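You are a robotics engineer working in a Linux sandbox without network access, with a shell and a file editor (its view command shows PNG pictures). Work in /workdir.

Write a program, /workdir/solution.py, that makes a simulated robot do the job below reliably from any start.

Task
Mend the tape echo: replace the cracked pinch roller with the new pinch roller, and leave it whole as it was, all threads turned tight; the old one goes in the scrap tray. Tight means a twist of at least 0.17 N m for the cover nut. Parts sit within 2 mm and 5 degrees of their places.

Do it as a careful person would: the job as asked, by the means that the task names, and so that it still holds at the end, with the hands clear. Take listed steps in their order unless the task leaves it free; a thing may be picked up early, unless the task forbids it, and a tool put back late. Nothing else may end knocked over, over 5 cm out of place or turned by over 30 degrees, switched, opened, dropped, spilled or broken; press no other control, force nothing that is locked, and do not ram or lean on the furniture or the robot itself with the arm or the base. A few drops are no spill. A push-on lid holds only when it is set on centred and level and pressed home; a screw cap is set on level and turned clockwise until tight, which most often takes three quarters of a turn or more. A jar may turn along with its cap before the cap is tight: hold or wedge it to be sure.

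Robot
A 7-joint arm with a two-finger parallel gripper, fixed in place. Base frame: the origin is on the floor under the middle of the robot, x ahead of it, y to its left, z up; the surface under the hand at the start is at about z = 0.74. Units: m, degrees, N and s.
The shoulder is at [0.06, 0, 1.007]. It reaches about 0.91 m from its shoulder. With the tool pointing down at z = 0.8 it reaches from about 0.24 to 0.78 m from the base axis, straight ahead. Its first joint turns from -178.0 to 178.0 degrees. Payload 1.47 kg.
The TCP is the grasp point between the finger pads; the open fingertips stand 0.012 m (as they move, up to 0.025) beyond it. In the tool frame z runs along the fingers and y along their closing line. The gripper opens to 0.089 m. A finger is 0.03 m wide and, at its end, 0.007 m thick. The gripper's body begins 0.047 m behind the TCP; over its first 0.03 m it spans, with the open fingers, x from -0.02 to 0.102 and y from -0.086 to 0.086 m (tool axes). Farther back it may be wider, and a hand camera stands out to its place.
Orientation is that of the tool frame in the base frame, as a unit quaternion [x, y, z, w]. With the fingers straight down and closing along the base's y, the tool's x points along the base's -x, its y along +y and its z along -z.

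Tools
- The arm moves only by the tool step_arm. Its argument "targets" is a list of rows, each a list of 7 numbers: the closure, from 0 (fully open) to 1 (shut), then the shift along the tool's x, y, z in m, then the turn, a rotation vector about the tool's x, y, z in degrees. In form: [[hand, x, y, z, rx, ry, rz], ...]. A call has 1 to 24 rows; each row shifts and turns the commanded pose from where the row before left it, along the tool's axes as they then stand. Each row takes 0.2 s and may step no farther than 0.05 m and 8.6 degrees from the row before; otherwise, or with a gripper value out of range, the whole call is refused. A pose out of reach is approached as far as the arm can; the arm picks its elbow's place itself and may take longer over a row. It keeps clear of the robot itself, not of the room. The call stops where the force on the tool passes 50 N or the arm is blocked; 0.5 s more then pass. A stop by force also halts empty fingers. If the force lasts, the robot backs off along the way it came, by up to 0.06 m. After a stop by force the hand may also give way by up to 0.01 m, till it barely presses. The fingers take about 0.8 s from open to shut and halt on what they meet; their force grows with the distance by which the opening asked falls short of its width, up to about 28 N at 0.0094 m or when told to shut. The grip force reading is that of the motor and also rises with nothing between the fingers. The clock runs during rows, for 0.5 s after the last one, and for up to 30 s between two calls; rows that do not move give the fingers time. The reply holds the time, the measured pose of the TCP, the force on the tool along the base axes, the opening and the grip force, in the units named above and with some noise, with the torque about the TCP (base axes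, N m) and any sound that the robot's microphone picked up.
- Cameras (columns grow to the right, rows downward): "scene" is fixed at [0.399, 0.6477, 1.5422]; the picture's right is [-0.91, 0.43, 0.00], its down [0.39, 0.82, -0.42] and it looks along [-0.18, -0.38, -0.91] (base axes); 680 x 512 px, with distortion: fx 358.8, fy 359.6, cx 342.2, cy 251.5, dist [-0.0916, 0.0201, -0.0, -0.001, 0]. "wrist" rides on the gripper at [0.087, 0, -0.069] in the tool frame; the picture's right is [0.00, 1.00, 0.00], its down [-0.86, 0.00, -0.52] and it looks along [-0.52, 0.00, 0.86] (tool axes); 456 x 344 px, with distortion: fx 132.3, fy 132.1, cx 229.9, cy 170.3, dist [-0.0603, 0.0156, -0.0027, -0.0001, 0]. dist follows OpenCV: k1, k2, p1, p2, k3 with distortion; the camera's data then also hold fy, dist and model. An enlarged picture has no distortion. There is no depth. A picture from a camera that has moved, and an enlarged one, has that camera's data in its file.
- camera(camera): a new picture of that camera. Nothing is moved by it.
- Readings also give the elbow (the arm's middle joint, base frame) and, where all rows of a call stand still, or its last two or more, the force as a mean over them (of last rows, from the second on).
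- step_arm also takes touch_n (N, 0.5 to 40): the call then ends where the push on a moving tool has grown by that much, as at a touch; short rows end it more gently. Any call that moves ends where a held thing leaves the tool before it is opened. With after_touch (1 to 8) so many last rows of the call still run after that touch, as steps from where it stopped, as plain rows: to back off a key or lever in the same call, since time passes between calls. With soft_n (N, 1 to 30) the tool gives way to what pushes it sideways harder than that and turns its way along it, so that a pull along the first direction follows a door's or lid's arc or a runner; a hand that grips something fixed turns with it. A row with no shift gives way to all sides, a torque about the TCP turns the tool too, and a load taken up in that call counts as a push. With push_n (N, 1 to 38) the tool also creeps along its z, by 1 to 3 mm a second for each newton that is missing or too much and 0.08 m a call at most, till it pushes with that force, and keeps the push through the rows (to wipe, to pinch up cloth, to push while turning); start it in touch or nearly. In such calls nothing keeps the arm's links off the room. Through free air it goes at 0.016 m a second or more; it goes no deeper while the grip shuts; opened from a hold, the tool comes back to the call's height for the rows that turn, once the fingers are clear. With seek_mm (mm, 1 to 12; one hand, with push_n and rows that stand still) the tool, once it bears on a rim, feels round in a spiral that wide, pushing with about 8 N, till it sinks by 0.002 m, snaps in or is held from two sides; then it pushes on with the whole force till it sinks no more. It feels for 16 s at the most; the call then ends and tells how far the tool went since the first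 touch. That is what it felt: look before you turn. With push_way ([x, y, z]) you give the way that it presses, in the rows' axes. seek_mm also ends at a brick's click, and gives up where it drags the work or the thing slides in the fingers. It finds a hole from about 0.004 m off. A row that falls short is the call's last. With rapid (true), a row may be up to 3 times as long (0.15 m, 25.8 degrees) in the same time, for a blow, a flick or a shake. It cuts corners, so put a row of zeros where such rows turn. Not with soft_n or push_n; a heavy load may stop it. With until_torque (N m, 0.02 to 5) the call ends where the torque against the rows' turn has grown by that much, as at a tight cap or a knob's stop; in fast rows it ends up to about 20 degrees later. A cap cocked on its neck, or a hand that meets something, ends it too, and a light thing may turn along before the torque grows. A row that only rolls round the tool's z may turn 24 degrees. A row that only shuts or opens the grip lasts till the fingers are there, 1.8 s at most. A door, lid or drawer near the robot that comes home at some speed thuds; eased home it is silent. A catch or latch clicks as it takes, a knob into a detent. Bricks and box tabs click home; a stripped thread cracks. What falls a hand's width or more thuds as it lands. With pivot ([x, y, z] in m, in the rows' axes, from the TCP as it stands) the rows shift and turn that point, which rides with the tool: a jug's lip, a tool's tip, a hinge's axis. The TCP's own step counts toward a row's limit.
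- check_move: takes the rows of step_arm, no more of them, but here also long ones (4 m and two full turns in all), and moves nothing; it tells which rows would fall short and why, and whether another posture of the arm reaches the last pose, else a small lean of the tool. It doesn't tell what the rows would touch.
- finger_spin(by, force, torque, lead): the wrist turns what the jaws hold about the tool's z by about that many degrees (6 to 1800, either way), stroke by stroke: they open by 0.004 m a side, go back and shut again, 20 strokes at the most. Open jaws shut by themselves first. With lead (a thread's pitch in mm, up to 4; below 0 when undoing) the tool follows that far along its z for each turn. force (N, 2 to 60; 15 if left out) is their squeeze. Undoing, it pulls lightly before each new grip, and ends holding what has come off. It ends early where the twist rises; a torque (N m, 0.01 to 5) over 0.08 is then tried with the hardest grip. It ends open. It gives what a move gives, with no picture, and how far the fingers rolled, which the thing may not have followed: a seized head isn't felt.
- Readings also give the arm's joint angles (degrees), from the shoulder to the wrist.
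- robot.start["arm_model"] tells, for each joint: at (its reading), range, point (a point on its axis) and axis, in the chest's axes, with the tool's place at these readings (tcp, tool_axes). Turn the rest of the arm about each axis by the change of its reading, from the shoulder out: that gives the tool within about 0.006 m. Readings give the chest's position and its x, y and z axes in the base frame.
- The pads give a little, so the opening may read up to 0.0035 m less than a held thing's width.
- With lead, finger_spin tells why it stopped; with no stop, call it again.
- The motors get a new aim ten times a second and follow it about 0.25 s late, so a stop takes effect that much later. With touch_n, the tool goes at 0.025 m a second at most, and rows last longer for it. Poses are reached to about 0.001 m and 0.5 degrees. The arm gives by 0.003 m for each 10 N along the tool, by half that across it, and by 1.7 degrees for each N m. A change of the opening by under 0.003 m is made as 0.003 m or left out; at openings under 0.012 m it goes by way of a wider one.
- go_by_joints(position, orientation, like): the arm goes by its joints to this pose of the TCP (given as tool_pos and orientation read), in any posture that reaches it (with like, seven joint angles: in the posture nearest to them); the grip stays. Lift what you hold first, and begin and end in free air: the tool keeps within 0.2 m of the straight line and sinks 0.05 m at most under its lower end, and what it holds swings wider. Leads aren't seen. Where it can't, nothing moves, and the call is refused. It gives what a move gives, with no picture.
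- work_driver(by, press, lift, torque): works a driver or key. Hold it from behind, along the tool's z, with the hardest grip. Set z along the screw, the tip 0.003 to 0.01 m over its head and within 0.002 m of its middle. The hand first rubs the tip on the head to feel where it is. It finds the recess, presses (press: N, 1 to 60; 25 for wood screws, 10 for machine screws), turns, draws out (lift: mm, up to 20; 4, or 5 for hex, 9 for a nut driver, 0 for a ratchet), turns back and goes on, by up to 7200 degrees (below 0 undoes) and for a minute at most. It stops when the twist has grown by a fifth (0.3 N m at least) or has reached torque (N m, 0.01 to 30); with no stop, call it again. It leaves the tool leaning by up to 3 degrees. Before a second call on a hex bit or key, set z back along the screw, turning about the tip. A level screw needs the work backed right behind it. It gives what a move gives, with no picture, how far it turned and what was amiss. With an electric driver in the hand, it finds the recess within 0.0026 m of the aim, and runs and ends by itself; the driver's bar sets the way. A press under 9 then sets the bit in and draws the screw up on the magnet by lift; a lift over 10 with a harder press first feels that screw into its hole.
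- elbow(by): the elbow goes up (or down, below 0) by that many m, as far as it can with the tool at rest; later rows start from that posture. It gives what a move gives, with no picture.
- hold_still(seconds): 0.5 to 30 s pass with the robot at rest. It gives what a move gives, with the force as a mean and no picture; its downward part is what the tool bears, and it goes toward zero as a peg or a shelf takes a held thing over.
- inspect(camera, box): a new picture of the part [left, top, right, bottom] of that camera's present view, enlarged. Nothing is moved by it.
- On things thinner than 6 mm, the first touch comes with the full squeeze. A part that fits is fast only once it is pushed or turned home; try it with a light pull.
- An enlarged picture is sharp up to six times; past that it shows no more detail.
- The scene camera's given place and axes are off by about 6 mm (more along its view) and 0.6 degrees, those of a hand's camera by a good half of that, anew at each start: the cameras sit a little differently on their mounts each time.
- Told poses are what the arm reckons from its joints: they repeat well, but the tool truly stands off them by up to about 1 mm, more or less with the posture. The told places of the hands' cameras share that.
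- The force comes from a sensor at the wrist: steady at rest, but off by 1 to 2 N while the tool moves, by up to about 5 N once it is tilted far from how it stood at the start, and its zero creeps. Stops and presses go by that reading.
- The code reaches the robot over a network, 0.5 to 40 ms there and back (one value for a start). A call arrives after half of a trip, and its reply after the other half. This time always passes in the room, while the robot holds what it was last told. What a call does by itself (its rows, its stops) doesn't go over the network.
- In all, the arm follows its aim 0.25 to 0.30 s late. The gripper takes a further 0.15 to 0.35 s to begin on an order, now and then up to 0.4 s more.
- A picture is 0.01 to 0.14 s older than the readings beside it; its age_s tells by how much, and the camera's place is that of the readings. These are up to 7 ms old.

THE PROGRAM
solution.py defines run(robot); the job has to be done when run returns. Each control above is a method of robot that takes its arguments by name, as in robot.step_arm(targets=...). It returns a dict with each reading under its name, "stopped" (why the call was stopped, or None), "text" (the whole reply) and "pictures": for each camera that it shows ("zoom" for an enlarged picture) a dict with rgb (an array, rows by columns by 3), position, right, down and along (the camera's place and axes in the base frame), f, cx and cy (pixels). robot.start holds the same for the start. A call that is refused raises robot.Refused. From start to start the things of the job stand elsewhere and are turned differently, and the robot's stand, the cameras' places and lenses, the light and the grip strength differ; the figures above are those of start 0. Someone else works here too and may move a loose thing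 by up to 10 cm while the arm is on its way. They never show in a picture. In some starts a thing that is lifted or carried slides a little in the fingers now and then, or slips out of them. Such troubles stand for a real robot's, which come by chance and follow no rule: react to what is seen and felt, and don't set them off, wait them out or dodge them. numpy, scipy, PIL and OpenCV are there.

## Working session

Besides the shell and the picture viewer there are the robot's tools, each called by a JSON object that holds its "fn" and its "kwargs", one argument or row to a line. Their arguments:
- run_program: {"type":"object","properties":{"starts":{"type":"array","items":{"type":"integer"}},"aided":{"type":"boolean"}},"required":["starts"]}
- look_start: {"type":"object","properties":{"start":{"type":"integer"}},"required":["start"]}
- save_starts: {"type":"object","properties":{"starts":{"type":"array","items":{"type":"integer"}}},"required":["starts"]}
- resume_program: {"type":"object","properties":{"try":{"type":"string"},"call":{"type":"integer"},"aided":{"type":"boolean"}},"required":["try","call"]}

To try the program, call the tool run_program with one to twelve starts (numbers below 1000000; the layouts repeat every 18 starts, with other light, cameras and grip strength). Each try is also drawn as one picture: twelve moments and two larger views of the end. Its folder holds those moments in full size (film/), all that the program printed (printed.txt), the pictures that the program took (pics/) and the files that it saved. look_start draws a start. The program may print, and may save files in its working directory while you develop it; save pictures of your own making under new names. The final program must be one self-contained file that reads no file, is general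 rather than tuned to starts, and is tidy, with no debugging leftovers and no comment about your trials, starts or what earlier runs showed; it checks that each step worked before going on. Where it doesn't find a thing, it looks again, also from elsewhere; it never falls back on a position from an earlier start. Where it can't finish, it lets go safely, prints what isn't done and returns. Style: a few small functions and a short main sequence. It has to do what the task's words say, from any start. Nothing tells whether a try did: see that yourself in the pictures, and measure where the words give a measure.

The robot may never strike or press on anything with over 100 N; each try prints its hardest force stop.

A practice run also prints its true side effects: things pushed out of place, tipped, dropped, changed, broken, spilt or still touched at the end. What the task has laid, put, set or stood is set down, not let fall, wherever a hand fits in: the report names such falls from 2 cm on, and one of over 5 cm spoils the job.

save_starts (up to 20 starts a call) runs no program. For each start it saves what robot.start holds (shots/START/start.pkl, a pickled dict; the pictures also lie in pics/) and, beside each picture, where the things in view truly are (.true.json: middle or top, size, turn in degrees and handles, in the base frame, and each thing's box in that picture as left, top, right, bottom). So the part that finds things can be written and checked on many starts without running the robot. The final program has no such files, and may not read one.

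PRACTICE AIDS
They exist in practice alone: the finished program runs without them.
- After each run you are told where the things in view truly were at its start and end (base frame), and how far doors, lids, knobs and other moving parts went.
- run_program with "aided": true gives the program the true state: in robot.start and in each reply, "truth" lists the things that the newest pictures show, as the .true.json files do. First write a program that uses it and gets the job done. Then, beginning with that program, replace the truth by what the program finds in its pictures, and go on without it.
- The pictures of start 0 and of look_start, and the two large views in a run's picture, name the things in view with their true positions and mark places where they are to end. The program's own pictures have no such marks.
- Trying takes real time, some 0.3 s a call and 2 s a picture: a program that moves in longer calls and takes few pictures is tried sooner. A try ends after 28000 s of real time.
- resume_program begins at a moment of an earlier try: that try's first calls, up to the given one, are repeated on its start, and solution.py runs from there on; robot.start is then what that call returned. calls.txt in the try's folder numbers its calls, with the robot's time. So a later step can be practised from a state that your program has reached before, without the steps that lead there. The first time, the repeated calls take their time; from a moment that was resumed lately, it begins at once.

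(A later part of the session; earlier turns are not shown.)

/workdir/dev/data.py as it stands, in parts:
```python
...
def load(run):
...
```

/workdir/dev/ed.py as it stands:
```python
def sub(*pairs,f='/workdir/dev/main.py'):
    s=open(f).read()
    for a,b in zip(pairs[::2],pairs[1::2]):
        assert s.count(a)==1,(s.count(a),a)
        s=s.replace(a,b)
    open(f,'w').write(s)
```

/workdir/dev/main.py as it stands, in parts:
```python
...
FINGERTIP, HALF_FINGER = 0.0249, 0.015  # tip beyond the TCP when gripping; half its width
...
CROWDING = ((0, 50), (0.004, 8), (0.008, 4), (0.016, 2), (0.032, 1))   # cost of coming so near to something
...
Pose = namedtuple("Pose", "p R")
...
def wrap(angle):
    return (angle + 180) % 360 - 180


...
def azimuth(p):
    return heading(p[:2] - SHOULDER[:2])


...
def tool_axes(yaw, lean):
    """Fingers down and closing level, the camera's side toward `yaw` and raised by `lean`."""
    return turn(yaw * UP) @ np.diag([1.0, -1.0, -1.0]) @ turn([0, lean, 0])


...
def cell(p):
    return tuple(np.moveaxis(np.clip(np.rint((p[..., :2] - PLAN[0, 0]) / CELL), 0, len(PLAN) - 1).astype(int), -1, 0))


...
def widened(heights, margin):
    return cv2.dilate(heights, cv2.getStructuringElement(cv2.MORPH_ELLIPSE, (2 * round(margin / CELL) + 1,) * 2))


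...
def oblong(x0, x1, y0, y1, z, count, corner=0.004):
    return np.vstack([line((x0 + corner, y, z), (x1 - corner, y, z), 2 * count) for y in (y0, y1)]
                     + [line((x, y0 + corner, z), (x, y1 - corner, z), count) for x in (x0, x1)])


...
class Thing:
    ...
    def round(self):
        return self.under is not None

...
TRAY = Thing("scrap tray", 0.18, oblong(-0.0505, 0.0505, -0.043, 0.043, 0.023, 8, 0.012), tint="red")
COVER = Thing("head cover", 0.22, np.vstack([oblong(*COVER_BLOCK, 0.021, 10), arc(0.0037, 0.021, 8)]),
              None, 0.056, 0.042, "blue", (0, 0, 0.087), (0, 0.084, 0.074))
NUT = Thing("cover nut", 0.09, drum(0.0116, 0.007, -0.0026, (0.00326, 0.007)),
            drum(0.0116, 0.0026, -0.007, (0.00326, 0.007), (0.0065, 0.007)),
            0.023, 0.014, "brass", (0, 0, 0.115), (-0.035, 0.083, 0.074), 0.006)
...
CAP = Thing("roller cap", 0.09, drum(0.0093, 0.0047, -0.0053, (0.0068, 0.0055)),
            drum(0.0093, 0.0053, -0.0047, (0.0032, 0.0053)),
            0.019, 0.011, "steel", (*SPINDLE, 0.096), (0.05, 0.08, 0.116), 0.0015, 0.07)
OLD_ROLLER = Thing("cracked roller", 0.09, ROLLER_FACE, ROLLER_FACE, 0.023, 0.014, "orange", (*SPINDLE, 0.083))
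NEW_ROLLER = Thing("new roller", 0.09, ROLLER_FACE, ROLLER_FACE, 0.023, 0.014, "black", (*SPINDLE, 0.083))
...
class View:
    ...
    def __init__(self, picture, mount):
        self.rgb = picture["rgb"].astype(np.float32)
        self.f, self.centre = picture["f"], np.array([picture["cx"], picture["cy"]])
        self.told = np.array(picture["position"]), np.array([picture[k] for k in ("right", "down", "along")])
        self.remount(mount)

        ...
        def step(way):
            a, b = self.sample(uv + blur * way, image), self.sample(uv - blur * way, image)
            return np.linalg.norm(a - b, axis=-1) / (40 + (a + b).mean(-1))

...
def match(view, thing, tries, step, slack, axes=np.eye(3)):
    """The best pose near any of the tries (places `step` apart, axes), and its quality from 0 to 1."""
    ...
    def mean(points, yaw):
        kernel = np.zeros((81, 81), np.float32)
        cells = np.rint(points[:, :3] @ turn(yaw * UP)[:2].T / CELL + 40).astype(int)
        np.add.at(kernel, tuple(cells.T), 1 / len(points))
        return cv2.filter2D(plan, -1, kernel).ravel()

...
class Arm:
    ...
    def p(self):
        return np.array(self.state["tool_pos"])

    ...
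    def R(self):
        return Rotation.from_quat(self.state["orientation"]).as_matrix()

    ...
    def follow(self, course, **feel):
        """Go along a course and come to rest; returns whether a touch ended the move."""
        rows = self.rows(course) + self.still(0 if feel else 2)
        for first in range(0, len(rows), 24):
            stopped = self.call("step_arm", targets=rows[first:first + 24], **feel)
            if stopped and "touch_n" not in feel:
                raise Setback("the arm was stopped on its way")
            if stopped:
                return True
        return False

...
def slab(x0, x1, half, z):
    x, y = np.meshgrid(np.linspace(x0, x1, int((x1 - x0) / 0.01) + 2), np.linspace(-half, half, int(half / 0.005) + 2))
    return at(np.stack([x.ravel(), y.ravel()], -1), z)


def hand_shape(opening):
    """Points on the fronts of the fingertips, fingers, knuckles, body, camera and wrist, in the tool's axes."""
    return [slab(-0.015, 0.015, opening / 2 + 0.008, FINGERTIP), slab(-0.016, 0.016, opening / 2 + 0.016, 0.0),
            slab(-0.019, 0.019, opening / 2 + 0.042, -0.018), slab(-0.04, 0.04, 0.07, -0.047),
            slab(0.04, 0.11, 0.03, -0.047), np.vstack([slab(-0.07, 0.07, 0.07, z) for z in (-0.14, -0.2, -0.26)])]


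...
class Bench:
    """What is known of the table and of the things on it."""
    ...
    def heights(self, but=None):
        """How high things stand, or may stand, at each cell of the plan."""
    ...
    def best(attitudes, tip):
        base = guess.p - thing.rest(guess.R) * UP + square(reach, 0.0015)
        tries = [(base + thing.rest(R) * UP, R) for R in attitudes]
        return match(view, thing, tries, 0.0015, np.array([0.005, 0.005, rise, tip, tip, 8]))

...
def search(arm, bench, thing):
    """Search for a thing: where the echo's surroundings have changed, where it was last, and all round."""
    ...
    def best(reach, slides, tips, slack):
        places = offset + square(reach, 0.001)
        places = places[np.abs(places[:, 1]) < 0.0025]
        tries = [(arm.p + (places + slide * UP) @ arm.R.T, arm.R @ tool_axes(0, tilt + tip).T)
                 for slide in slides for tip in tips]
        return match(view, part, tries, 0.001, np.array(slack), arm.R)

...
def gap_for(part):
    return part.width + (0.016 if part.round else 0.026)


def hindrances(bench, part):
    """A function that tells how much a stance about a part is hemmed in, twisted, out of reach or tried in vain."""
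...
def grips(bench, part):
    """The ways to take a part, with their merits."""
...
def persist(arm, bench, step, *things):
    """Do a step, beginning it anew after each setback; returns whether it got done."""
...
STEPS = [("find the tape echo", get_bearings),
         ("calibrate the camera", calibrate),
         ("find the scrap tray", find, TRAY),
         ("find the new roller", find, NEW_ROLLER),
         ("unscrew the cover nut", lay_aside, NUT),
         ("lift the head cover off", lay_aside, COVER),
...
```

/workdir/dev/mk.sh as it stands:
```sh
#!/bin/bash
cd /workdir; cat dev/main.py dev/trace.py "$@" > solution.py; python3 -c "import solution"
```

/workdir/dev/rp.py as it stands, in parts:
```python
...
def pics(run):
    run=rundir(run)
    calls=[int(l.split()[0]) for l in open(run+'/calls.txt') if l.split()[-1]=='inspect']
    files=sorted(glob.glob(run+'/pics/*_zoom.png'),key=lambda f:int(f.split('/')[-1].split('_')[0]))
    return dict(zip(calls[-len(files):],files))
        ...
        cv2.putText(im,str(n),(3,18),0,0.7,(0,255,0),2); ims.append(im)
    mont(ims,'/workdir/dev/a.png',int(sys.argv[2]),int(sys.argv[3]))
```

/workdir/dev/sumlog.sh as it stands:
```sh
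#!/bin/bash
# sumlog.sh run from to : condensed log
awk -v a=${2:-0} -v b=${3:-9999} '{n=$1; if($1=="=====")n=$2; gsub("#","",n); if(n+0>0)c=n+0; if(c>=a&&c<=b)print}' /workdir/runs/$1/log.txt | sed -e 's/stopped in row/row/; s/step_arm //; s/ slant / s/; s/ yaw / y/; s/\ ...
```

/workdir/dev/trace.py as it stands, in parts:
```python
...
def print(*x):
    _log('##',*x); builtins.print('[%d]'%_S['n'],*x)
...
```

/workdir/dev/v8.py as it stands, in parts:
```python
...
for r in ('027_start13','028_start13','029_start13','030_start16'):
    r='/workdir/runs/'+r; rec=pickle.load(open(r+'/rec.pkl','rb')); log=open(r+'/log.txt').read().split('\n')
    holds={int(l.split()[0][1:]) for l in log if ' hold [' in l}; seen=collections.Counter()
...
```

```bash
cd /workdir; python3 - <<'E'
import cv2,numpy as np,json
ims=[]
for n in (173,179,187,216):
    im=cv2.imread('runs/048_start2005/pics/%03d_zoom.png'%n); im=cv2.resize(im,(320,240)); cv2.putText(im,str(n),(5,20),0,0.6,(0,255,0),2); ims.append(im)
    j=json.load(open('runs/048_start2005/pics/%03d_zoom.json'%n)); 
    d=np.array(j['along'])+np.array(j['right'])*(228-j['cx'])/j['f']+np.array(j['down'])*(172-j['cy'])/j['f']; p=np.array(j['position']); print(n,im.shape,(p+d*(0.747-p[2])/d[2]).round(3))
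cv2.imwrite('dev/a.png',np.hstack(ims))
E
grep -c seek_mm runs/026_*/log.txt runs/045_*/log.txt runs/049_*/log.txt | tr '\n' ' ' | sed 's/runs\///g; s/\/log.txt//g'
```

```text
026_start10:1 026_start11:2 026_start12:2 026_start13:1 026_start14:2 026_start15:1 026_start16:2 026_start17:0 026_start9:1 045_start1000:2 045_start1001:1 045_start1002:1 045_start1003:1 045_start1004:0 045_start1005:1 045_start1006:1 045_start1007:2 045_start1008:0 049_start2002:0 049_start2005:2 [ WARN:0@0.009] global loadsave.cpp:275 findDecoder imread_('runs/048_start2005/pics/173_zoom.png'): can't open/read file: check file path/integrity
Traceback (most recent call last):
  File "<stdin>", line 4, in <module>
cv2.error: OpenCV(4.12.0) /io/opencv/modules/imgproc/src/resize.cpp:4208: error: (-215:Assertion failed) !ssize.empty() in function 'resize'
```

View /workdir/dev/a.png

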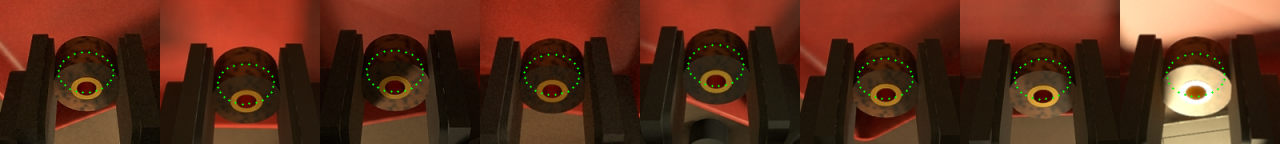

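```bash
cd /workdir; ls runs/048_start2005/pics | grep png | tr '\n' ' ' | sed 's/_zoom.png//g' | cut -c1-700; echo; grep -h -B1 "seek_mm" runs/045_start100[0-3]/log.txt runs/026_start1[12]/log.txt | grep -v "^--" | sed 's/step_arm //; s/stopped in //' | cut -c1-130
```

```text
000_scene.png 000_wrist.png 005 007 010 012 015 017 018 021 023 026 028 031 041 042 044 046 047 050 051 053 054 055 056 057 058 059 060 062 063 064 066 067 070 071 074 075 076 083 094 098 104 107 108 109 115 121 125 130 134 135 136 142 147 152 157 159 162 163 164 171 176 181 188 190 193 194 196 203 208 209 211 217 218 219 222 224 226 228 230 231 232 233 235 237 238 240 241 248 253 255 256 268 271 272 273 279 284 286 287 310 313 314 315 321 326 329 336 339 340 341 347 353 355 356 380 382 

   194 {'touch_n': 2.5} t 440.0 [0.4746, 0.3875, 0.8621] F [0.0, 0.4, -0.6] w 0.0229 gf 27.8 row 5: touch   
   195 {'push_n': 6, 'seek_mm': 3} t 449.5 [0.4741, 0.3888, 0.842] F [-0.4, 0.4, 0.2] w 0.0229 gf 27.9 row 4: it sank and bears ag
   290 {'touch_n': 2.5} t 573.7 [0.4342, 0.4187, 0.8844] F [0.8, 1.0, -0.9] w 0.0235 gf 27.9 row 13: touch   
   291 {'push_n': 6, 'seek_mm': 3} t 586.9 [0.435, 0.4198, 0.8804] F [-0.2, 0.7, 0.0] w 0.022 gf 27.8 row 4: it sank and bears aga
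   300 {'touch_n': 2.5} t 563.6 [0.4612, 0.1051, 0.8882] F [0.7, 0.0, 0.0] w 0.0239 gf 27.8 row 11: touch   
   301 {'push_n': 6, 'seek_mm': 3} t 567.6 [0.4624, 0.1032, 0.8815] F [1.6, 0.3, 0.0] w 0.0239 gf 27.8 row 4: it sank and bears ag
   265 {'touch_n': 2.5} t 537.0 [0.4524, 0.3102, 0.8629] F [-0.1, -0.7, 0.6] w 0.056 gf 27.8 row 7: touch   
   266 {'push_n': 6, 'seek_mm': 3} t 542.6 [0.4483, 0.3109, 0.847] F [0.0, -0.5, 0.8] w 0.056 gf 27.6 row 4: it sank and bears aga
   194 {'touch_n': 2.5} t 431.9 [0.3982, 0.0753, 0.8652] F [0.2, 0.0, 0.4] w 0.0227 gf 28.0 row 4: touch   
   195 {'push_n': 6, 'seek_mm': 3} t 438.8 [0.3994, 0.0746, 0.8435] F [0.5, -0.2, 0.3] w 0.0227 gf 27.5 row 4: it sank and bears a
   194 {'touch_n': 2.5} t 425.1 [0.4201, 0.0759, 0.8631] F [-0.5, 0.5, -0.6] w 0.0228 gf 28.0 row 5: touch   
   195 {'push_n': 6, 'seek_mm': 3} t 432.9 [0.4193, 0.0755, 0.8433] F [-0.3, 0.6, 0.1] w 0.0228 gf 27.4 row 4: it sank and bears a
   286 {'touch_n': 2.5} t 547.0 [0.464, 0.1014, 0.8881] F [-0.9, 0.1, -0.2] w 0.0228 gf 28.5 row 12: touch   
   287 {'push_n': 6, 'seek_mm': 3} t 549.5 [0.4628, 0.1014, 0.8818] F [-0.3, 0.2, -0.1] w 0.022 gf 27.6 row 4: it sank and bears a
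   193 {'touch_n': 2.5} t 443.9 [0.4969, 0.3026, 0.8631] F [-0.2, 0.1, 0.1] w 0.0223 gf 28.2 row 5: touch   
   194 {'push_n': 6, 'seek_mm': 3} t 451.6 [0.4961, 0.3018, 0.8431] F [0.0, 0.3, 0.8] w 0.0223 gf 28.0 row 4: it sank and bears ag
   226 {'touch_n': 2.5} t 487.8 [0.4968, 0.3016, 0.863] F [-0.3, -0.3, -0.3] w 0.0187 gf 27.9 row 13: touch   
   227 {'push_n': 6, 'seek_mm': 3} t 494.7 [0.4961, 0.3009, 0.8589] F [0.3, 0.6, 0.6] w 0.0187 gf 27.8 row 4: it sank and bears ag
```

```bash
cd /workdir; python3 - <<'E'
import cv2,numpy as np,json,glob
d='runs/048_start2005/'
calls=[int(l.split()[0]) for l in open(d+'calls.txt') if 'inspect' in l]; pics=sorted(glob.glob(d+'pics/*_zoom.png')); m=dict(zip(calls,pics))
ims=[]
for n in (173,179,187,216):
    im=cv2.imread(m[n]); h,w=im.shape[:2]; im=cv2.resize(im,(320,240)); cv2.putText(im,str(n),(5,20),0,0.6,(0,255,0),2); ims.append(im)
    j=json.load(open(m[n][:-3]+'json')); 
    v=np.array(j['along'])+np.array(j['right'])*(w/2-j['cx'])/j['f']+np.array(j['down'])*(h/2-j['cy'])/j['f']; p=np.array(j['position']); print(n,(p+v*(0.747-p[2])/v[2]).round(3))
cv2.imwrite('dev/a.png',np.hstack(ims))
E
dev/sumlog.sh 045_start1002 240 270 160 | cut -c1-150; dev/sumlog.sh 045_start1001 276 302 160 | cut -c1-150
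```

```text
173 [0.544 0.169 0.747]
179 [0.543 0.167 0.747]
187 [0.544 0.17  0.747]
216 [0.571 0.095 0.747]
 #242 tape echo q 0.94 [0.447 0.3099 0.7401] s0 y-2.9 
 #242 tape echo q 0.58 [0.4475 0.315 0.7402] s0 y-2.8 
 #244 head cover q 0.83 [0.457 0.3914 0.8387] s3 y-3.1 err [1. -1.6 3.7] tilt 0 M 0.73 
 246 best_stance head cover at [0.457 0.3914 0.8387] rel 48 lean 0 x 0.000 [1, 1, 0, 0, 1, 0]
 #250 head cover q 0.87 [0.4565 0.3931 0.8348] s0 y-2.7 err [0.5 0.1 -0.2] tilt 0 M 0.81 
 #255 head cover q 0.65 [0.4526 0.3942 0.8465] s0 y-2.8 err [-3.4 0.2 -0.5] tilt 0 hold [-4.2 -0. 20.2] tilt 0.1 kept 0.65 slid 0.65
 #257 head cover q 0.67 [0.4425 0.3099 0.8943] s0 y-3.1 err [-3.5 -0.1 0.3] tilt 0 hold [-4.5 -0.1 20.1] tilt -0.1 kept 0.67 slid 0.67
 265 {'touch_n': 2.5} t 537.0 [0.4524, 0.3102, 0.8629] F [-0.1, -0.7, 0.6] w 0.056 gf 27.8 row 7: touch 
 266 {'push_n': 6, 'seek_mm': 3} t 542.6 [0.4483, 0.3109, 0.847] F [0.0, -0.5, 0.8] w 0.056 gf 27.6 row 4: it sank and bears again, or is held from t 
 267 {'touch_n': 2.5} t 543.6 [0.4481, 0.3109, 0.847] F [0.4, -0.2, -0.1] w 0.056 gf 27.8 row 2: touch 
 #276 tape echo q 0.56 [0.4571 0.1101 0.7399] s0 y-141.3 
 #276 tape echo q 0.94 [0.4619 0.1041 0.7398] s0 y-141.4 
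 #278 cover nut q 0.84 [0.5426 0.0619 0.8251] s17 y-142.9 err [0.6 1.9 4.1] tilt 0 M 0.55 
 280 best_stance cover nut at [0.5426 0.0619 0.8251] rel 49 lean 0 x 0.000 [0, 0, 0, 0, 0, 0]
 #284 cover nut q 0.73 [0.542 0.0605 0.822 ] s0 y-52.4 err [-0. 0.5 1. ] tilt 0 M 0.45 
 #289 cover nut q 0.78 [0.5423 0.0605 0.8339] s0 y134.2 err [0.3 0.5 0.9] tilt 0 hold [0.4 0. 19.5] tilt -0.1 kept 0.68 slid 0.78
 #291 tape echo q 0.39 [0.4715 0.1192 0.7399] s0 y-53.5 
 #291 tape echo q 0.92 [0.4615 0.1043 0.74 ] s0 y-141.5 
 #292 cover nut q 0.80 [0.4617 0.1037 0.8806] s1 y125.1 err [-0.3 0.7 0.6] tilt 0 hold [0.2 0.2 19.7] tilt -0.9 kept 0.72 slid 0.80
 300 {'touch_n': 2.5} t 563.6 [0.4612, 0.1051, 0.8882] F [0.7, 0.0, 0.0] w 0.0239 gf 27.8 row 11: touch 
 301 {'push_n': 6, 'seek_mm': 3} t 567.6 [0.4624, 0.1032, 0.8815] F [1.6, 0.3, 0.0] w 0.0239 gf 27.8 row 4: it sank and bears again, or is held from t
 302 {'touch_n': 2.5} t 568.6 [0.4624, 0.1032, 0.8815] F [1.0, 0.0, 0.1] w 0.0239 gf 27.8 row 2: touch 
```

View /workdir/dev/a.png

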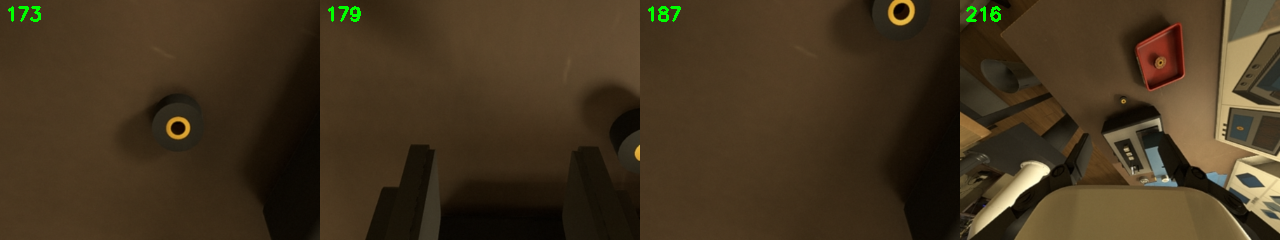

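```bash
cd /workdir; cat > dev/stats.py <<'E'
import pickle,glob,re,sys,numpy as np
np.set_printoptions(precision=1,suppress=True,linewidth=200)
runs=[d for p in sys.argv[1:] for d in sorted(glob.glob('runs/'+p))]
H={}; S={}; E={}
for d in runs:
    L=open(d+'/log.txt').read().split('\n'); step=''; prev=None
    for l in L:
        if l.startswith('====='): step=' '.join(l.split()[2:-2])
        m=re.match(r'\s+#\d+ (.*?) q .*err \[(.*?)\] tilt \d+ hold',l)
        if m and step.split()[0] in('put_back','press_on','screw_on'): H.setdefault(m[1],{})[d]=np.hypot(*np.array(m[2].split(),float)[:2])
        m=re.search(r"t [\d.]+ \[(.*?)\]",l)
        if m:
            p=np.array(m[1].split(','),float)
            if 'seek_mm' in l: S.setdefault(step,[]).append(np.hypot(*(p-prev)[:2])*1000)
            prev=p
    rec=pickle.load(open(d+'/rec.pkl','rb')); es=[r for r in rec if r[1]=='tape echo']
    for a,b in zip(es,es[1:]):
        if a[0]==b[0]:
            k,r=('front',a) if a[4]>b[4] else ('rear',b); t=r[-1]['tape echo']; R=r[3]
            e=(r[2]+R@(0,0.0353,0)-t['centre'])@R*1000; E.setdefault(k,[]).append([*e[:2],r[4],r[5][2]])
for k,v in H.items(): print('hold',k,np.sort(list(v.values()))[-10:])
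for k,v in S.items(): print('seek',k,np.sort(v))
for k,v in E.items():
    v=np.array(v); print(k,len(v),'mean',v[:,:2].mean(0),'sd',v[:,:2].std(0),'y err',np.percentile(v[:,1],[0,2,5,10,25,50,75,90,95,100]),'x',np.percentile(v[:,0],[0,5,50,95,100]))
E
python3 dev/stats.py '026_*' '045_*' '049_*'
```

```text
hold new roller [0.6 0.6 0.7 0.7 0.8 0.9 0.9 1.1 1.1 1.2]
hold roller cap [0.8 0.8 0.8 0.9 0.9 0.9 1.  1.  1.1 2. ]
hold head cover [0.6 0.6 0.6 0.6 0.7 0.8 1.2 1.2 1.7 3.5]
hold cover nut [0.6 0.7 0.8 0.9 0.9 0.9 0.9 1.  1.2 1.7]
seek press_on roller cap [1.  4.5]
seek put_back new roller [0.2 0.3 0.3 0.9 0.9 0.9 1.1 1.1 1.2 1.4 1.4]
seek screw_on cover nut [0.3 1.  1.1 1.2 1.3 1.4 1.8 2.2 3.4]
seek put_back head cover [4.2]
rear 44 mean [-0.1 -1.3] sd [0.4 0.6] y err [-3.  -2.7 -2.6 -1.9 -1.5 -1.4 -0.9 -0.7 -0.7 -0.5] x [-0.9 -0.8 -0.1  0.6  0.7]
front 82 mean [-0.3 -1. ] sd [0.4 0.6] y err [-2.6 -2.5 -2.4 -1.7 -1.3 -1.  -0.7 -0.4 -0.3 -0.2] x [-1.4 -1.1 -0.4  0.4  0.8]
```

```bash
cd /workdir; python3 - <<'E'
import pickle,glob,re,sys,numpy as np
np.set_printoptions(precision=1,suppress=True,linewidth=200)
for d in sorted(glob.glob('runs/026_*')+glob.glob('runs/045_*')+glob.glob('runs/049_*')):
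    rec=pickle.load(open(d+'/rec.pkl','rb')); es=[r for r in rec if r[1]=='tape echo']; out=[]
    for a,b in zip(es,es[1:]):
        if a[0]==b[0]:
            k,r=('f',a) if a[4]>b[4] else ('r',b); t=r[-1]['tape echo']; R=r[3]
            e=(r[2]+R@(0,0.0355,0)-t['centre'])@R*1000; out.append('%s%.1f'%(k if r[5][2]>1.0 else k.upper(),e[1]))
    L=open(d+'/log.txt').read(); m=re.search(r'echo \[(.*?)\]',L[L.index('  mount'):]); p=np.array(m[1].split(),float); t=es[0][-1]['tape echo']
    e0=(p+R@(0,0.0355,0)-t['centre'])@R*1000
    sk=[]; prev=None
    for l in L.split('\n'):
        if l.startswith('====='): step=l.split()[-3]
        m=re.search(r"t [\d.]+ \[(.*?)\]",l)
        if m:
            p=np.array(m[1].split(','),float)
            if 'seek_mm' in l: sk.append('%s%s'%(step,((p-prev)@R*1000)[:2]))
            prev=p
    print(d[5:].replace('start',''),'cal %.1f'%e0[1],' '.join(out),'|',*sk)
E
```

```text
Traceback (most recent call last):
  File "<stdin>", line 10, in <module>
NameError: name 'R' is not defined
```

```bash
cd /workdir; cat > dev/stats2.py <<'E'
import pickle,glob,re,sys,numpy as np
np.set_printoptions(precision=1,suppress=True,linewidth=200)
for d in [d for p in sys.argv[1:] for d in sorted(glob.glob('runs/'+p))]:
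    rec=pickle.load(open(d+'/rec.pkl','rb')); es=[r for r in rec if r[1]=='tape echo']; out=[]; R=es[-1][3] if es[-1][4]>es[-2][4] else es[-2][3]
    for a,b in zip(es,es[1:]):
        if a[0]==b[0]:
            k,r=('f',a) if a[4]>b[4] else ('r',b); t=r[-1]['tape echo']
            e=(r[2]+R@(0,0.0355,0)-t['centre'])@R*1000; out.append('%s%.1f'%(k if r[5][2]>1.0 else k.upper(),e[1]))
    L=open(d+'/log.txt').read(); m=re.search(r'echo \[(.*?)\]',L[L.index('  mount'):]); p=np.array(m[1].split(),float); t=es[0][-1]['tape echo']
    e0=(p+R@(0,0.0355,0)-t['centre'])@R*1000
    sk=[]; prev=None
    for l in L.split('\n'):
        if l.startswith('====='): step=l.split()[-3]
        m=re.search(r"t [\d.]+ \[(.*?)\]",l)
        if m:
            p=np.array(m[1].split(','),float)
            if 'seek_mm' in l: sk.append('%s%s'%(step,((p-prev)@R*1000)[:2]))
            prev=p
    print(d[5:].replace('start',''),'cal %.1f'%e0[1],' '.join(out),'|',*sk)
E
python3 dev/stats2.py '026_*' '045_*' '049_*'
```

```text
026_10 cal 0.3  | cap[1.  4.3]
026_11 cal 0.3  | roller[ 0.9 -0.2] nut[ 0.9 -0.7]
026_12 cal 0.3  | roller[-0.8 -0.8] cap[-0.7 -0.7]
026_13 cal 0.7  | nut[1.  0.4]
026_14 cal 0.1  | roller[-0.6 -0.9] nut[ 0.8 -1.1]
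026_15 cal 0.4  | roller[ 0.1 -0.9]
026_16 cal -0.2  | roller[-1.   0.7] nut[ 0.2 -0.3]
026_17 cal 0.3  |
026_9 cal 0.5  | nut[ 0.4 -3.4]
045_1000 cal 0.8 r-0.6 r-0.3 f0.0 f-0.0 f-0.3 F-0.2 f-0.2 F-0.5 f0.0 r-0.3 R-0.5 | roller[-1.1  0.8] nut[0.1 1.4]
045_1001 cal -1.3 r-2.3 r-2.4 f-2.3 f-2.3 f-2.2 F-2.1 f-2.0 F-2.4 f-2.2 r-2.4 R-2.8 | nut[0.2 2.2]
045_1002 cal 0.4 r-1.1 r-1.1 f-0.4 f-0.6 f-0.6 F-0.8 f-0.5 F-0.6 f-0.6 r-0.9 R-1.2 | cover[-4.1  0.5]
045_1003 cal 0.3 r-0.6 r-1.0 f-0.5 f-0.2 f-0.5 F-0.5 f-0.7 F-0.5 f-0.5 r-0.8 R-0.6 | roller[0.5 1.3]
045_1004 cal -0.0 r-0.6 r-0.7 f-0.9 f-0.9 f-0.6 F-0.8 f-0.8 F-0.6 f-0.7 r-0.5 R-0.7 |
045_1005 cal 0.2 r-1.2 r-1.2 f-0.7 f-0.8 f-0.8 F-0.9 f-0.9 F-0.9 f-0.5 f-0.9 f-0.7 r-1.2 R-1.1 | roller[ 0.3 -0.1]
045_1006 cal -0.2 r-1.7 r-1.7 f-1.5 f-1.1 f-1.4 F-1.1 f-1.1 F-1.5 f-1.0 r-1.2 R-0.8 | roller[0.  0.9]
045_1007 cal 0.2 r-1.0 r-0.7 f-0.1 f-0.6 f-0.9 F-0.5 f-0.7 F-0.7 f-0.9 r-1.2 R-1.3 | roller[-0.2 -0.2] nut[-1.6 -0.9]
045_1008 cal -0.4 r-1.5 r-1.4 f-0.9 f-0.8 f-0.7 F-1.3 f-1.2 F-1.0 f-1.0 r-1.5 R-1.7 |
049_2002 cal -0.1 r-1.2 r-1.2 f-1.2 f-0.9 f-0.1 f-0.1 f-0.3 f-0.2 F-0.2 f-0.6 F-0.2 f-0.3 r-0.7 R-0.5 |
049_2005 cal 0.0 r-1.4 r-1.3 f-1.1 f-1.2 f-1.2 F-1.0 f-1.2 F-0.9 f-1.1 r-1.3 R-1.2 | roller[-0.2 -0. ] nut[-0.8  0.8]
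```

```bash
cd /workdir; python3 - <<'E'
import glob,re,numpy as np
for d in sorted(glob.glob('runs/026_*')+glob.glob('runs/045_*')+glob.glob('runs/049_*')):
    L=[l for l in open(d+'/log.txt').read().split('put_back head cover')[1].split('=====')[0].split('\n') if 'head cover q' in l]
    i=[k for k,l in enumerate(L) if ' hold ' in l]
    i=i[-2]
    f=lambda l:'%.1f'%np.hypot(*np.array(re.search(r'err \[(.*?)\]',l)[1].split(),float)[:2])
    print(d[5:].replace('start',''),'pre',f(L[i-1]),'hold',f(L[i]),f(L[i+1]),re.search(r'hold \[.*',L[i+1])[0].replace('  ',' '),end=' ;; ')
E
echo; grep -B7 "seek_mm" runs/026_start10/log.txt | cut -c1-160 | grep -v "tape echo"; grep -B6 "seek_mm" runs/026_start9/log.txt | cut -c1-170
```

```text
026_10 pre 1.0 hold 1.6 1.2 hold [-0. -0.1 19.9] tilt 0.1 kept 0.69 slid 0.70 ;; 026_11 pre 0.7 hold 1.2 0.6 hold [-0.5 0.2 19.9] tilt 0.2 kept 0.70 slid 0.70 ;; 026_12 pre 0.9 hold 0.8 0.5 hold [-0.9 -0.1 20. ] tilt -0.4 kept 0.88 slid 0.88 ;; 026_13 pre 0.7 hold 0.1 0.4 hold [ 0.2 0.1 19. ] tilt 0.1 kept 0.70 slid 0.69 ;; 026_14 pre 0.3 hold 0.5 0.6 hold [ 1.5 0.3 20.3] tilt -0.3 kept 0.68 slid 0.69 ;; 026_15 pre 0.8 hold 0.4 0.5 hold [ 0.3 -0.2 20.4] tilt -0.1 kept 0.72 slid 0.72 ;; 026_16 pre 0.1 hold 0.6 0.2 hold [ 0. -0.2 20. ] tilt 0.5 kept 0.68 slid 0.68 ;; 026_17 pre 1.0 hold 1.1 0.6 hold [ 0.1 -0. 20.9] tilt -0.1 kept 0.70 slid 0.69 ;; 026_9 pre 1.5 hold 0.4 1.2 hold [-0.3 0.1 20.5] tilt -0.2 kept 0.64 slid 0.64 ;; 045_1000 pre 0.7 hold 0.6 0.4 hold [ 0.6 -0.2 20.3] tilt 0.5 kept 0.71 slid 0.71 ;; 045_1001 pre 1.7 hold 1.2 1.7 hold [-0.  0. 20.1] tilt 0.4 kept 0.72 slid 0.72 ;; 045_1002 pre 0.5 hold 3.4 3.5 hold [-4.5 -0.1 20.1] tilt -0.1 kept 0.67 slid 0.67 ;; 045_1003 pre 0.6 hold 0.8 0.6 hold [ 0.6 0.2 19.9] tilt 0.7 kept 0.65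 slid 0.65 ;; 045_1004 pre 0.7 hold 0.9 0.5 hold [-0.1 -0. 19.8] tilt 0.0 kept 0.62 slid 0.63 ;; 045_1005 pre 0.3 hold 0.5 0.1 hold [-0. -0.1 23.2] tilt 0.5 kept 0.49 slid 0.72 ;; 045_1006 pre 0.5 hold 0.2 0.6 hold [-0.5 -0.2 20.2] tilt -0.3 kept 0.69 slid 0.68 ;; 045_1007 pre 0.7 hold 1.1 0.3 hold [-0. -0.2 20.6] tilt 0.3 kept 0.73 slid 0.72 ;; 045_1008 pre 0.7 hold 0.1 0.3 hold [-0.3 0.2 20.7] tilt -0.0 kept 0.71 slid 0.71 ;; 049_2002 pre 1.1 hold 0.6 0.8 hold [-0.4 -0.1 19.2] tilt 0.2 kept 0.60 slid 0.59 ;; 049_2005 pre 0.2 hold 0.2 0.7 hold [ 0.4 -0.3 19.9] tilt 0.2 kept 0.63 slid 0.63 ;; 
   #203 roller cap q 0.70 [0.5147 0.4499 0.8614] slant 0 yaw 113.2 err [ 0.7 -1.1  0.4] tilt 0 M 0.47 
  205 best_stance roller cap at [0.5147 0.4499 0.8613] rel 5 lean 0 x 0.000 [0, 0, 0, 0, 0, 0]
   #209 roller cap q 0.78 [0.5146 0.4498 0.8613] slant 0 yaw 138.2 err [ 0.6 -1.2  0.3] tilt 0 M 0.54 
   #214 roller cap q 0.75 [0.5147 0.4504 0.8738] slant 0 yaw -74.0 err [ 0.7 -0.6 -0.2] tilt 0 hold [-0.1  0.1 21. ] tilt -0.0 kept 0.75 slid 0.75
   #217 roller cap q 0.74 [0.4733 0.3861 0.8635] slant 0 yaw -154.3 err [ 0.3 -0.9 -0.5] tilt 0 hold [-0.1 -0.1 21.1] tilt -0.4 kept 0.73 slid 0.74
   224 step_arm {'touch_n': 2.5} t 467.8 [0.4717, 0.3831, 0.864] F [-0.1, 0.0, 0.6] w 0.0189 gf 27.7 stopped in row 12: touch   
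   225 step_arm {'push_n': 6, 'seek_mm': 3} t 473.7 [0.4749, 0.3862, 0.8585] F [-0.3, 0.1, 1.3] w 0.0189 gf 28.0 stopped in row 4: it sank and bears again, or i
  295 best_stance cover nut at [ 0.5868 -0.0271  0.8253] rel -23 lean 0 x 0.000 [1, 1, 0, 0, 0, 0]
   #299 cover nut q 0.76 [ 0.5887 -0.0274  0.8228] slant 0 yaw 153.8 err [0.7 1.6 1.8] tilt 0 M 0.50 
   #304 cover nut q 0.77 [ 0.5893 -0.0277  0.8345] slant 3 yaw -158.3 err [1.3 1.3 1.5] tilt 0 hold [ 0.1  0.1 19.8] tilt -3.2 kept 0.61 slid 0.77
   #306 tape echo q 0.53 [ 0.5383 -0.0833  0.7406] slant 0 yaw -69.7  
   #307 cover nut q 0.81 [ 0.5346 -0.0855  0.8809] slant 3 yaw -167.5 err [1.6 0.5 0.9] tilt 1 hold [ 0.   0.1 19.8] tilt -3.0 kept 0.78 slid 0.81
   312 step_arm {'touch_n': 2.5} t 587.7 [0.5397, -0.0829, 0.8887] F [0.8, 0.4, 0.5] w 0.0237 gf 27.9 stopped in row 11: touch   
   313 step_arm {'push_n': 6, 'seek_mm': 3} t 592.4 [0.5367, -0.0845, 0.8819] F [1.1, -0.4, 0.7] w 0.0237 gf 27.9 stopped in row 4: it sank and bears again, or is held fr
```

```bash
cd /workdir; python3 - <<'E'
import sys; sys.path.insert(0,'dev')
from ed import sub
sub('''DECK = oblong(-0.118, 0.118, -0.038, 0.1123, 0.0655, 10)
PLATE = oblong(-0.0811, 0.0811, -0.0234, 0.0252, 0.0688, 8)
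WINDOW = oblong(-0.099, 0.099, 0.0485, 0.105, 0.074, 6)
''','''DECK = oblong(-0.118, 0.118, -0.0387, 0.1113, 0.0655, 10)
PLATE = oblong(-0.0811, 0.0811, -0.0242, 0.0244, 0.0688, 8)
WINDOW = oblong(-0.099, 0.099, 0.0475, 0.104, 0.074, 6)
''','''    """Points on the fronts of the fingertips, fingers, knuckles, body, camera and wrist, in the tool's axes."""
    return [slab(-0.015, 0.015, opening / 2 + 0.008, FINGERTIP), slab(-0.016, 0.016, opening / 2 + 0.016, 0.0),
            slab(-0.019, 0.019, opening / 2 + 0.042, -0.018), slab(-0.04, 0.04, 0.07, -0.047),
            slab(0.04, 0.11, 0.03, -0.047), np.vstack([slab(-0.07, 0.07, 0.07, z) for z in (-0.14, -0.2, -0.26)])]
''','''    """Points on the fronts of the fingertips, fingers, knuckles, body, camera and wrist, in the tool's axes."""
    return [slab(-0.015, 0.015, opening / 2 + 0.008, FINGERTIP), slab(-0.016, 0.016, opening / 2 + 0.016, 0.0),
            slab(-0.019, 0.019, opening / 2 + 0.042, -0.018),
            np.vstack([slab(-0.04, 0.04, 0.07, -0.047), slab(-0.06, 0.06, 0.055, -0.078)]),
            slab(0.04, 0.11, 0.03, -0.047), np.vstack([slab(-0.07, 0.07, 0.07, z) for z in (-0.14, -0.2, -0.26)])]
''','''    kept = best(0.002, [0], [0], [0.002, 0.001, 0.0003, 0.5, 1.5, 0.5])
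''','''    lengthwise = 0.002 if part.round else 0.0001        # little is seen here of where the cover ends
    kept = best(lengthwise, [0], [0], [lengthwise, 0.001, 0.0003, 0.5, 1.5, 0.5])
''')
E
cat > dev/x12.py <<'E'
def experiment(arm,bench):
    persist(arm,bench,*STEPS[FIRST][1:]); persist(arm,bench,stand_clear)
E
grep "===== .*put_back" runs/045_start1002/log.txt runs/049_start2002/log.txt; echo "FIRST=8" > dev/first.py; python3 dev/mkres.py 049_start2002 170 x12.py first.py
```

```text
runs/045_start1002/log.txt:===== 167 put_back new roller t 401.5
runs/045_start1002/log.txt:===== 239 put_back head cover t 505.0
runs/049_start2002/log.txt:===== 170 put_back new roller t 389.3
runs/049_start2002/log.txt:===== 298 put_back head cover t 555.1
```

{"fn": "resume_program", "kwargs": {
  "try": "049_start2002",
  "call": 170,
  "aided": true
}}

```text
start 2002: the program ran to its end; ended at 455 s after 52 calls; force stops 0; side effects: none; picture: runs/050_start2002/film.png
truly, at the start (base frame, m): tape echo middle [0.39, 0.454, 0.8], turned -49.0 degrees; new pinch roller middle [0.481, 0.541, 0.747], turned -48.0 degrees; head cover middle [0.364, 0.43, 0.827], turned -49.0 degrees; cover nut middle [0.364, 0.43, 0.855], turned -49.0 degrees; scrap tray top [0.211, 0.602, 0.744], turned -96.0 degrees; tape echo time knob middle [0.323, 0.395, 0.778], turned to 135.0 degrees (shut 0.0, open 270.0); tape echo repeat knob middle [0.35, 0.363, 0.778], turned to 135.0 degrees (shut 0.0, open 270.0); tape echo mix knob middle [0.378, 0.331, 0.778], turned to 135.0 degrees (shut 0.0, open 270.0); scrap tray middle [0.211, 0.602, 0.753], turned -96.0 degrees
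truly, at the end (base frame, m): tape echo middle [0.39, 0.453, 0.8], turned -49.0 degrees; new pinch roller middle [0.392, 0.388, 0.823], turned -49.0 degrees; head cover middle [0.427, 0.486, 0.835], turned -49.0 degrees; roller cap middle [0.456, 0.445, 0.861], turned -45.0 degrees; cracked pinch roller middle [0.212, 0.602, 0.751], turned -90.0 degrees; scrap tray top [0.211, 0.602, 0.744], turned -96.0 degrees; tape echo repeat knob middle [0.35, 0.363, 0.778], turned to 135.0 degrees (shut 0.0, open 270.0); tape echo mix knob middle [0.378, 0.331, 0.778], turned to 135.0 degrees (shut 0.0, open 270.0); tape echo time knob middle [0.323, 0.395, 0.778], turned to 135.0 degrees (shut 0.0, open 270.0); badge tin middle [0.59, 0.216, 0.749], turned -33.0 degrees; scrap tray middle [0.211, 0.602, 0.753], turned -96.0 degrees; memory stick pack middle [0.661, 0.286, 0.748], turned 39.0 degrees; cased cassette middle [0.763, 0.369, 0.775], turned 45.0 degrees; blue card box left front ear middle [0.659, 0.163, 0.741], turned to -0.0 degrees (shut 90.0, open 0.0); blue card box left side middle [0.731, 0.235, 0.741], turned to 0.0 degrees (shut 90.0, open 0.0)
truly, parts that move: tape echo time knob turns from 0 (shut) to 270 (open) degrees: 135 at the start, 135 to 135 on the way, 135 at the end; tape echo repeat knob turns from 0 (shut) to 270 (open) degrees: 135 at the start, 135 to 135 on the way, 135 at the end; tape echo mix knob turns from 0 (shut) to 270 (open) degrees: 135 at the start, 135 to 135 on the way, 135 at the end; blue card box left side turns from 90 (shut) to 0 (open) degrees: 0 at the start, 0 to 0 on the way, 0 at the end; blue card box left back ear turns from 90 (shut) to 0 (open) degrees: 0 at the start, 0 to 0 on the way, 0 at the end; blue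 card box left lid wing turns from 90 (shut) to 0 (open) degrees: 0 at the start, 0 to 0 on the way, 0 at the end; blue card box back wall turns from 90 (shut) to 0 (open) degrees: -0 at the start, -0 to -0 on the way, -0 at the end; blue card box inner wall turns from 90 (shut) to 0 (open) degrees: 0 at the start, 0 to 0 on the way, 0 at the end
[186] Setback: something is in the hand's way
```

```bash
cd /workdir; dev/sumlog.sh 050_start2002 170 230 170 | cut -c1-150; python3 - <<'E'
import cv2,glob
f=sorted(glob.glob('/workdir/runs/050_start2002/film/*'))
print(f)
E
```

```text
 171 hold_still {'seconds': 0.5} t 390.3 [0.2106, 0.6018, 0.9152] F [0.0, -0.1, 0.1] w 0.0389 gf 0.0 [55.4, 34.7, 28.0, 81.5, -16.5, 67.7, 9.3]
===== 172 put_back new roller t 390.3
 #175 tape echo q 0.98 [0.3629 0.431 0.7402] s0 y-48.9 
 #175 tape echo q 0.53 [0.3461 0.4164 0.7402] s0 y-49.0 
 #178 new roller q 0.88 [0.4805 0.5422 0.7472] s0 y176.4 err [-0.5 1.2 0.2] tilt 0 M 0.60 
 180 best_stance new roller at [0.4805 0.5422 0.7471] rel 11 lean 0 x 0.000 [1, 1, 1, 65, 0, 0]
 #184 new roller q 0.88 [0.4805 0.5419 0.7472] s0 y67.2 err [-0.5 0.9 0.2] tilt 0 M 0.67 
 186 {'touch_n': 5} t 406.8 [0.4805, 0.5427, 0.7748] F [-0.2, -0.2, 1.0] w 0.0389 gf 0.0 row 5: touch 
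## Setback: something is in the hand's way
 #191 tape echo q 0.98 [0.363 0.4308 0.7402] s0 y-48.9 
 #191 tape echo q 0.54 [0.3462 0.416 0.7402] s0 y-48.8 
 #194 new roller q 0.89 [0.4807 0.542 0.7472] s0 y124.0 err [-0.3 1. 0.2] tilt 0 M 0.61 
 196 best_stance new roller at [0.4807 0.542 0.7471] rel 11 lean 0 x -0.006 [0, 0, 1, 65, 0, 0]
 #200 new roller q 0.87 [0.4803 0.5419 0.7472] s0 y53.2 err [-0.7 0.9 0.2] tilt 0 M 0.66 
 #205 new roller q 0.80 [0.4803 0.5422 0.759 ] s0 y87.1 err [-0.7 0.2 -0. ] tilt 0 hold [-5.7 -0.1 19.9] tilt 0.3 kept 0.80 slid 0.80
 206 track [2.1 0.1 0.2] F [0.0, 0.3, 0.0] [0.3936, 0.3891, 0.8853] 19
 #207 tape echo q 0.90 [0.363 0.4311 0.7403] s0 y-48.9 
 #207 tape echo q 0.49 [0.3474 0.4174 0.7402] s0 y-49.0 
 #208 new roller q 0.86 [0.3891 0.3854 0.8654] s1 y18.1 err [-0.9 0.4 0.4] tilt 1 hold [-5.7 -0.1 19.9] tilt 0.2 kept 0.86 slid 0.86
 216 {'touch_n': 2.5} t 446.8 [0.3959, 0.3928, 0.8432] F [0.0, 0.1, 0.2] w 0.0228 gf 27.7 row 15: touch 
 #220 new roller q 0.76 [0.3916 0.389 0.8232] s0 y73.8 err [-0.4 1. 0.2] tilt 0 M 0.55 
===== 220 stand_clear t 451.6
['/workdir/runs/050_start2002/film/00_0s.png', '/workdir/runs/050_start2002/film/01_16s.png', '/workdir/runs/050_start2002/film/02_38s.png', '/workdir/runs/050_start2002/film/03_49s.png', '/workdir/runs/050_start2002/film/04_71s.png', '/workdir/runs/050_start2002/film/05_86s.png', '/workdir/runs/050_start2002/film/06_164s.png', '/workdir/runs/050_start2002/film/07_269s.png', '/workdir/runs/050_start2002/film/08_316s.png', '/workdir/runs/050_start2002/film/09_353s.png', '/workdir/runs/050_start2002/film/10_415s.png', '/workdir/runs/050_start2002/film/11_455s.png']
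```

```bash
cd /workdir; cat > dev/st.py <<'E'
import sys,pickle,numpy as np; sys.path.insert(0,'/workdir/dev')
from main import *
def load(run,n):
    n,mount,table,echo,grey,poses,bound,missing,eye,sight=pickle.load(open('/workdir/runs/%s/state%03d.pkl'%(run,n),'rb'))
    TH={t.name:t for t in (TRAY,COVER,NUT,CAP,OLD_ROLLER,NEW_ROLLER)}
    b=Bench(); b.table,b.echo,b.grey,b.bound=table,Pose(*echo),grey,bound/100.; b.poses={TH[k]:Pose(*v) for k,v in poses.items()}; return b
def gap(b,part,s):
    H=b.heights(part); R=tool_axes(s.yaw,s.lean); p=s.middle-R@s.offset
    return [int(sum(cost*((q[:,2]<widened(H,m)[cell(q)]-.002).any()) for m,cost in CROWDING)) for q in (p+piece@R.T for piece in hand_shape(gap_for(part)))]
if __name__=='__main__':
    b=load(sys.argv[1],int(sys.argv[2])); part=NEW_ROLLER; h=hindrances(b,part); best={}
    for s,m in grips(b,part):
        k=(s.lean,round(s.offset[0],4)); c=h(s)-m
        if k not in best or c<best[k][0]: best[k]=(c,s,m)
    for k,(c,s,m) in sorted(best.items(),key=lambda e:e[1][0])[:14]: print(k,'cost %.0f merit %.0f rel %.0f'%(c,m,wrap(azimuth(s.middle)-s.yaw)),gap(b,part,s))
    print(sorted(set(best)))
E
python3 dev/st.py 050_start2002 172 | cut -c1-900
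```

```text
(0, np.float64(0.0)) cost 68 merit -0 rel 11 [1, 1, 1, 65, 0, 0]
(0, np.float64(-0.0058)) cost 70 merit -3 rel 11 [0, 0, 1, 65, 0, 0]
(0, np.float64(-0.0029)) cost 70 merit -2 rel 1 [1, 1, 1, 65, 0, 0]
(0, np.float64(0.0029)) cost 70 merit -2 rel 11 [1, 1, 1, 65, 0, 0]
(0, np.float64(0.0058)) cost 72 merit -3 rel 11 [1, 1, 1, 65, 0, 0]
(0, np.float64(-0.0086)) cost 84 merit -19 rel 11 [0, 0, 0, 65, 0, 0]
(15, np.float64(-0.0029)) cost 85 merit -18 rel 11 [0, 1, 1, 65, 0, 0]
(0, np.float64(-0.0115)) cost 86 merit -21 rel 11 [0, 0, 0, 65, 0, 0]
(15, np.float64(0.0)) cost 87 merit -16 rel 11 [1, 1, 3, 65, 0, 0]
(15, np.float64(-0.0058)) cost 87 merit -20 rel 11 [0, 1, 1, 65, 0, 0]
(15, np.float64(-0.0086)) cost 89 merit -22 rel 11 [0, 1, 1, 65, 0, 0]
(0, np.float64(0.0086)) cost 89 merit -19 rel 11 [1, 1, 3, 65, 0, 0]
(15, np.float64(-0.0115)) cost 90 merit -23 rel 11 [0, 0, 1, 65, 0, 0]
(0, np.float64(0.0115)) cost 93 merit -21 rel 11 [1, 3, 3, 65, 0, 0]
[(-30, np.float64(0.0086)), (-30, np.float64(0.0115)), (-15, np.float64(0.0)), (-15, np.float64(0.0029)), (-15, np.float64(0.0058)), (-15, np.float64(0.0086)), (-15, np.float64(0.0115)), (0, np.float64(-0.0115)), (0, np.float64(-0.0086)), (0, np.float64(-0.0058)), (0, np.float64(-0.0029)), (0, np.float64(0.0)), (0, np.float64(0.0029)), (0, np.float64(0.0058)), (0, np.float64(0.0086)), (0, np.float64(0.0115)), (15, np.float64(-0.0115)), (15, np.float64(-0.0086)), (15, np.float64(-0.0058)), (15, np.float64(-0.0029)), (15, np.float64(0.0)), (30, np.float64(-0.0115)), (30, np.float64(-0.0086)), (45, np.float64(-0.0115))]
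```

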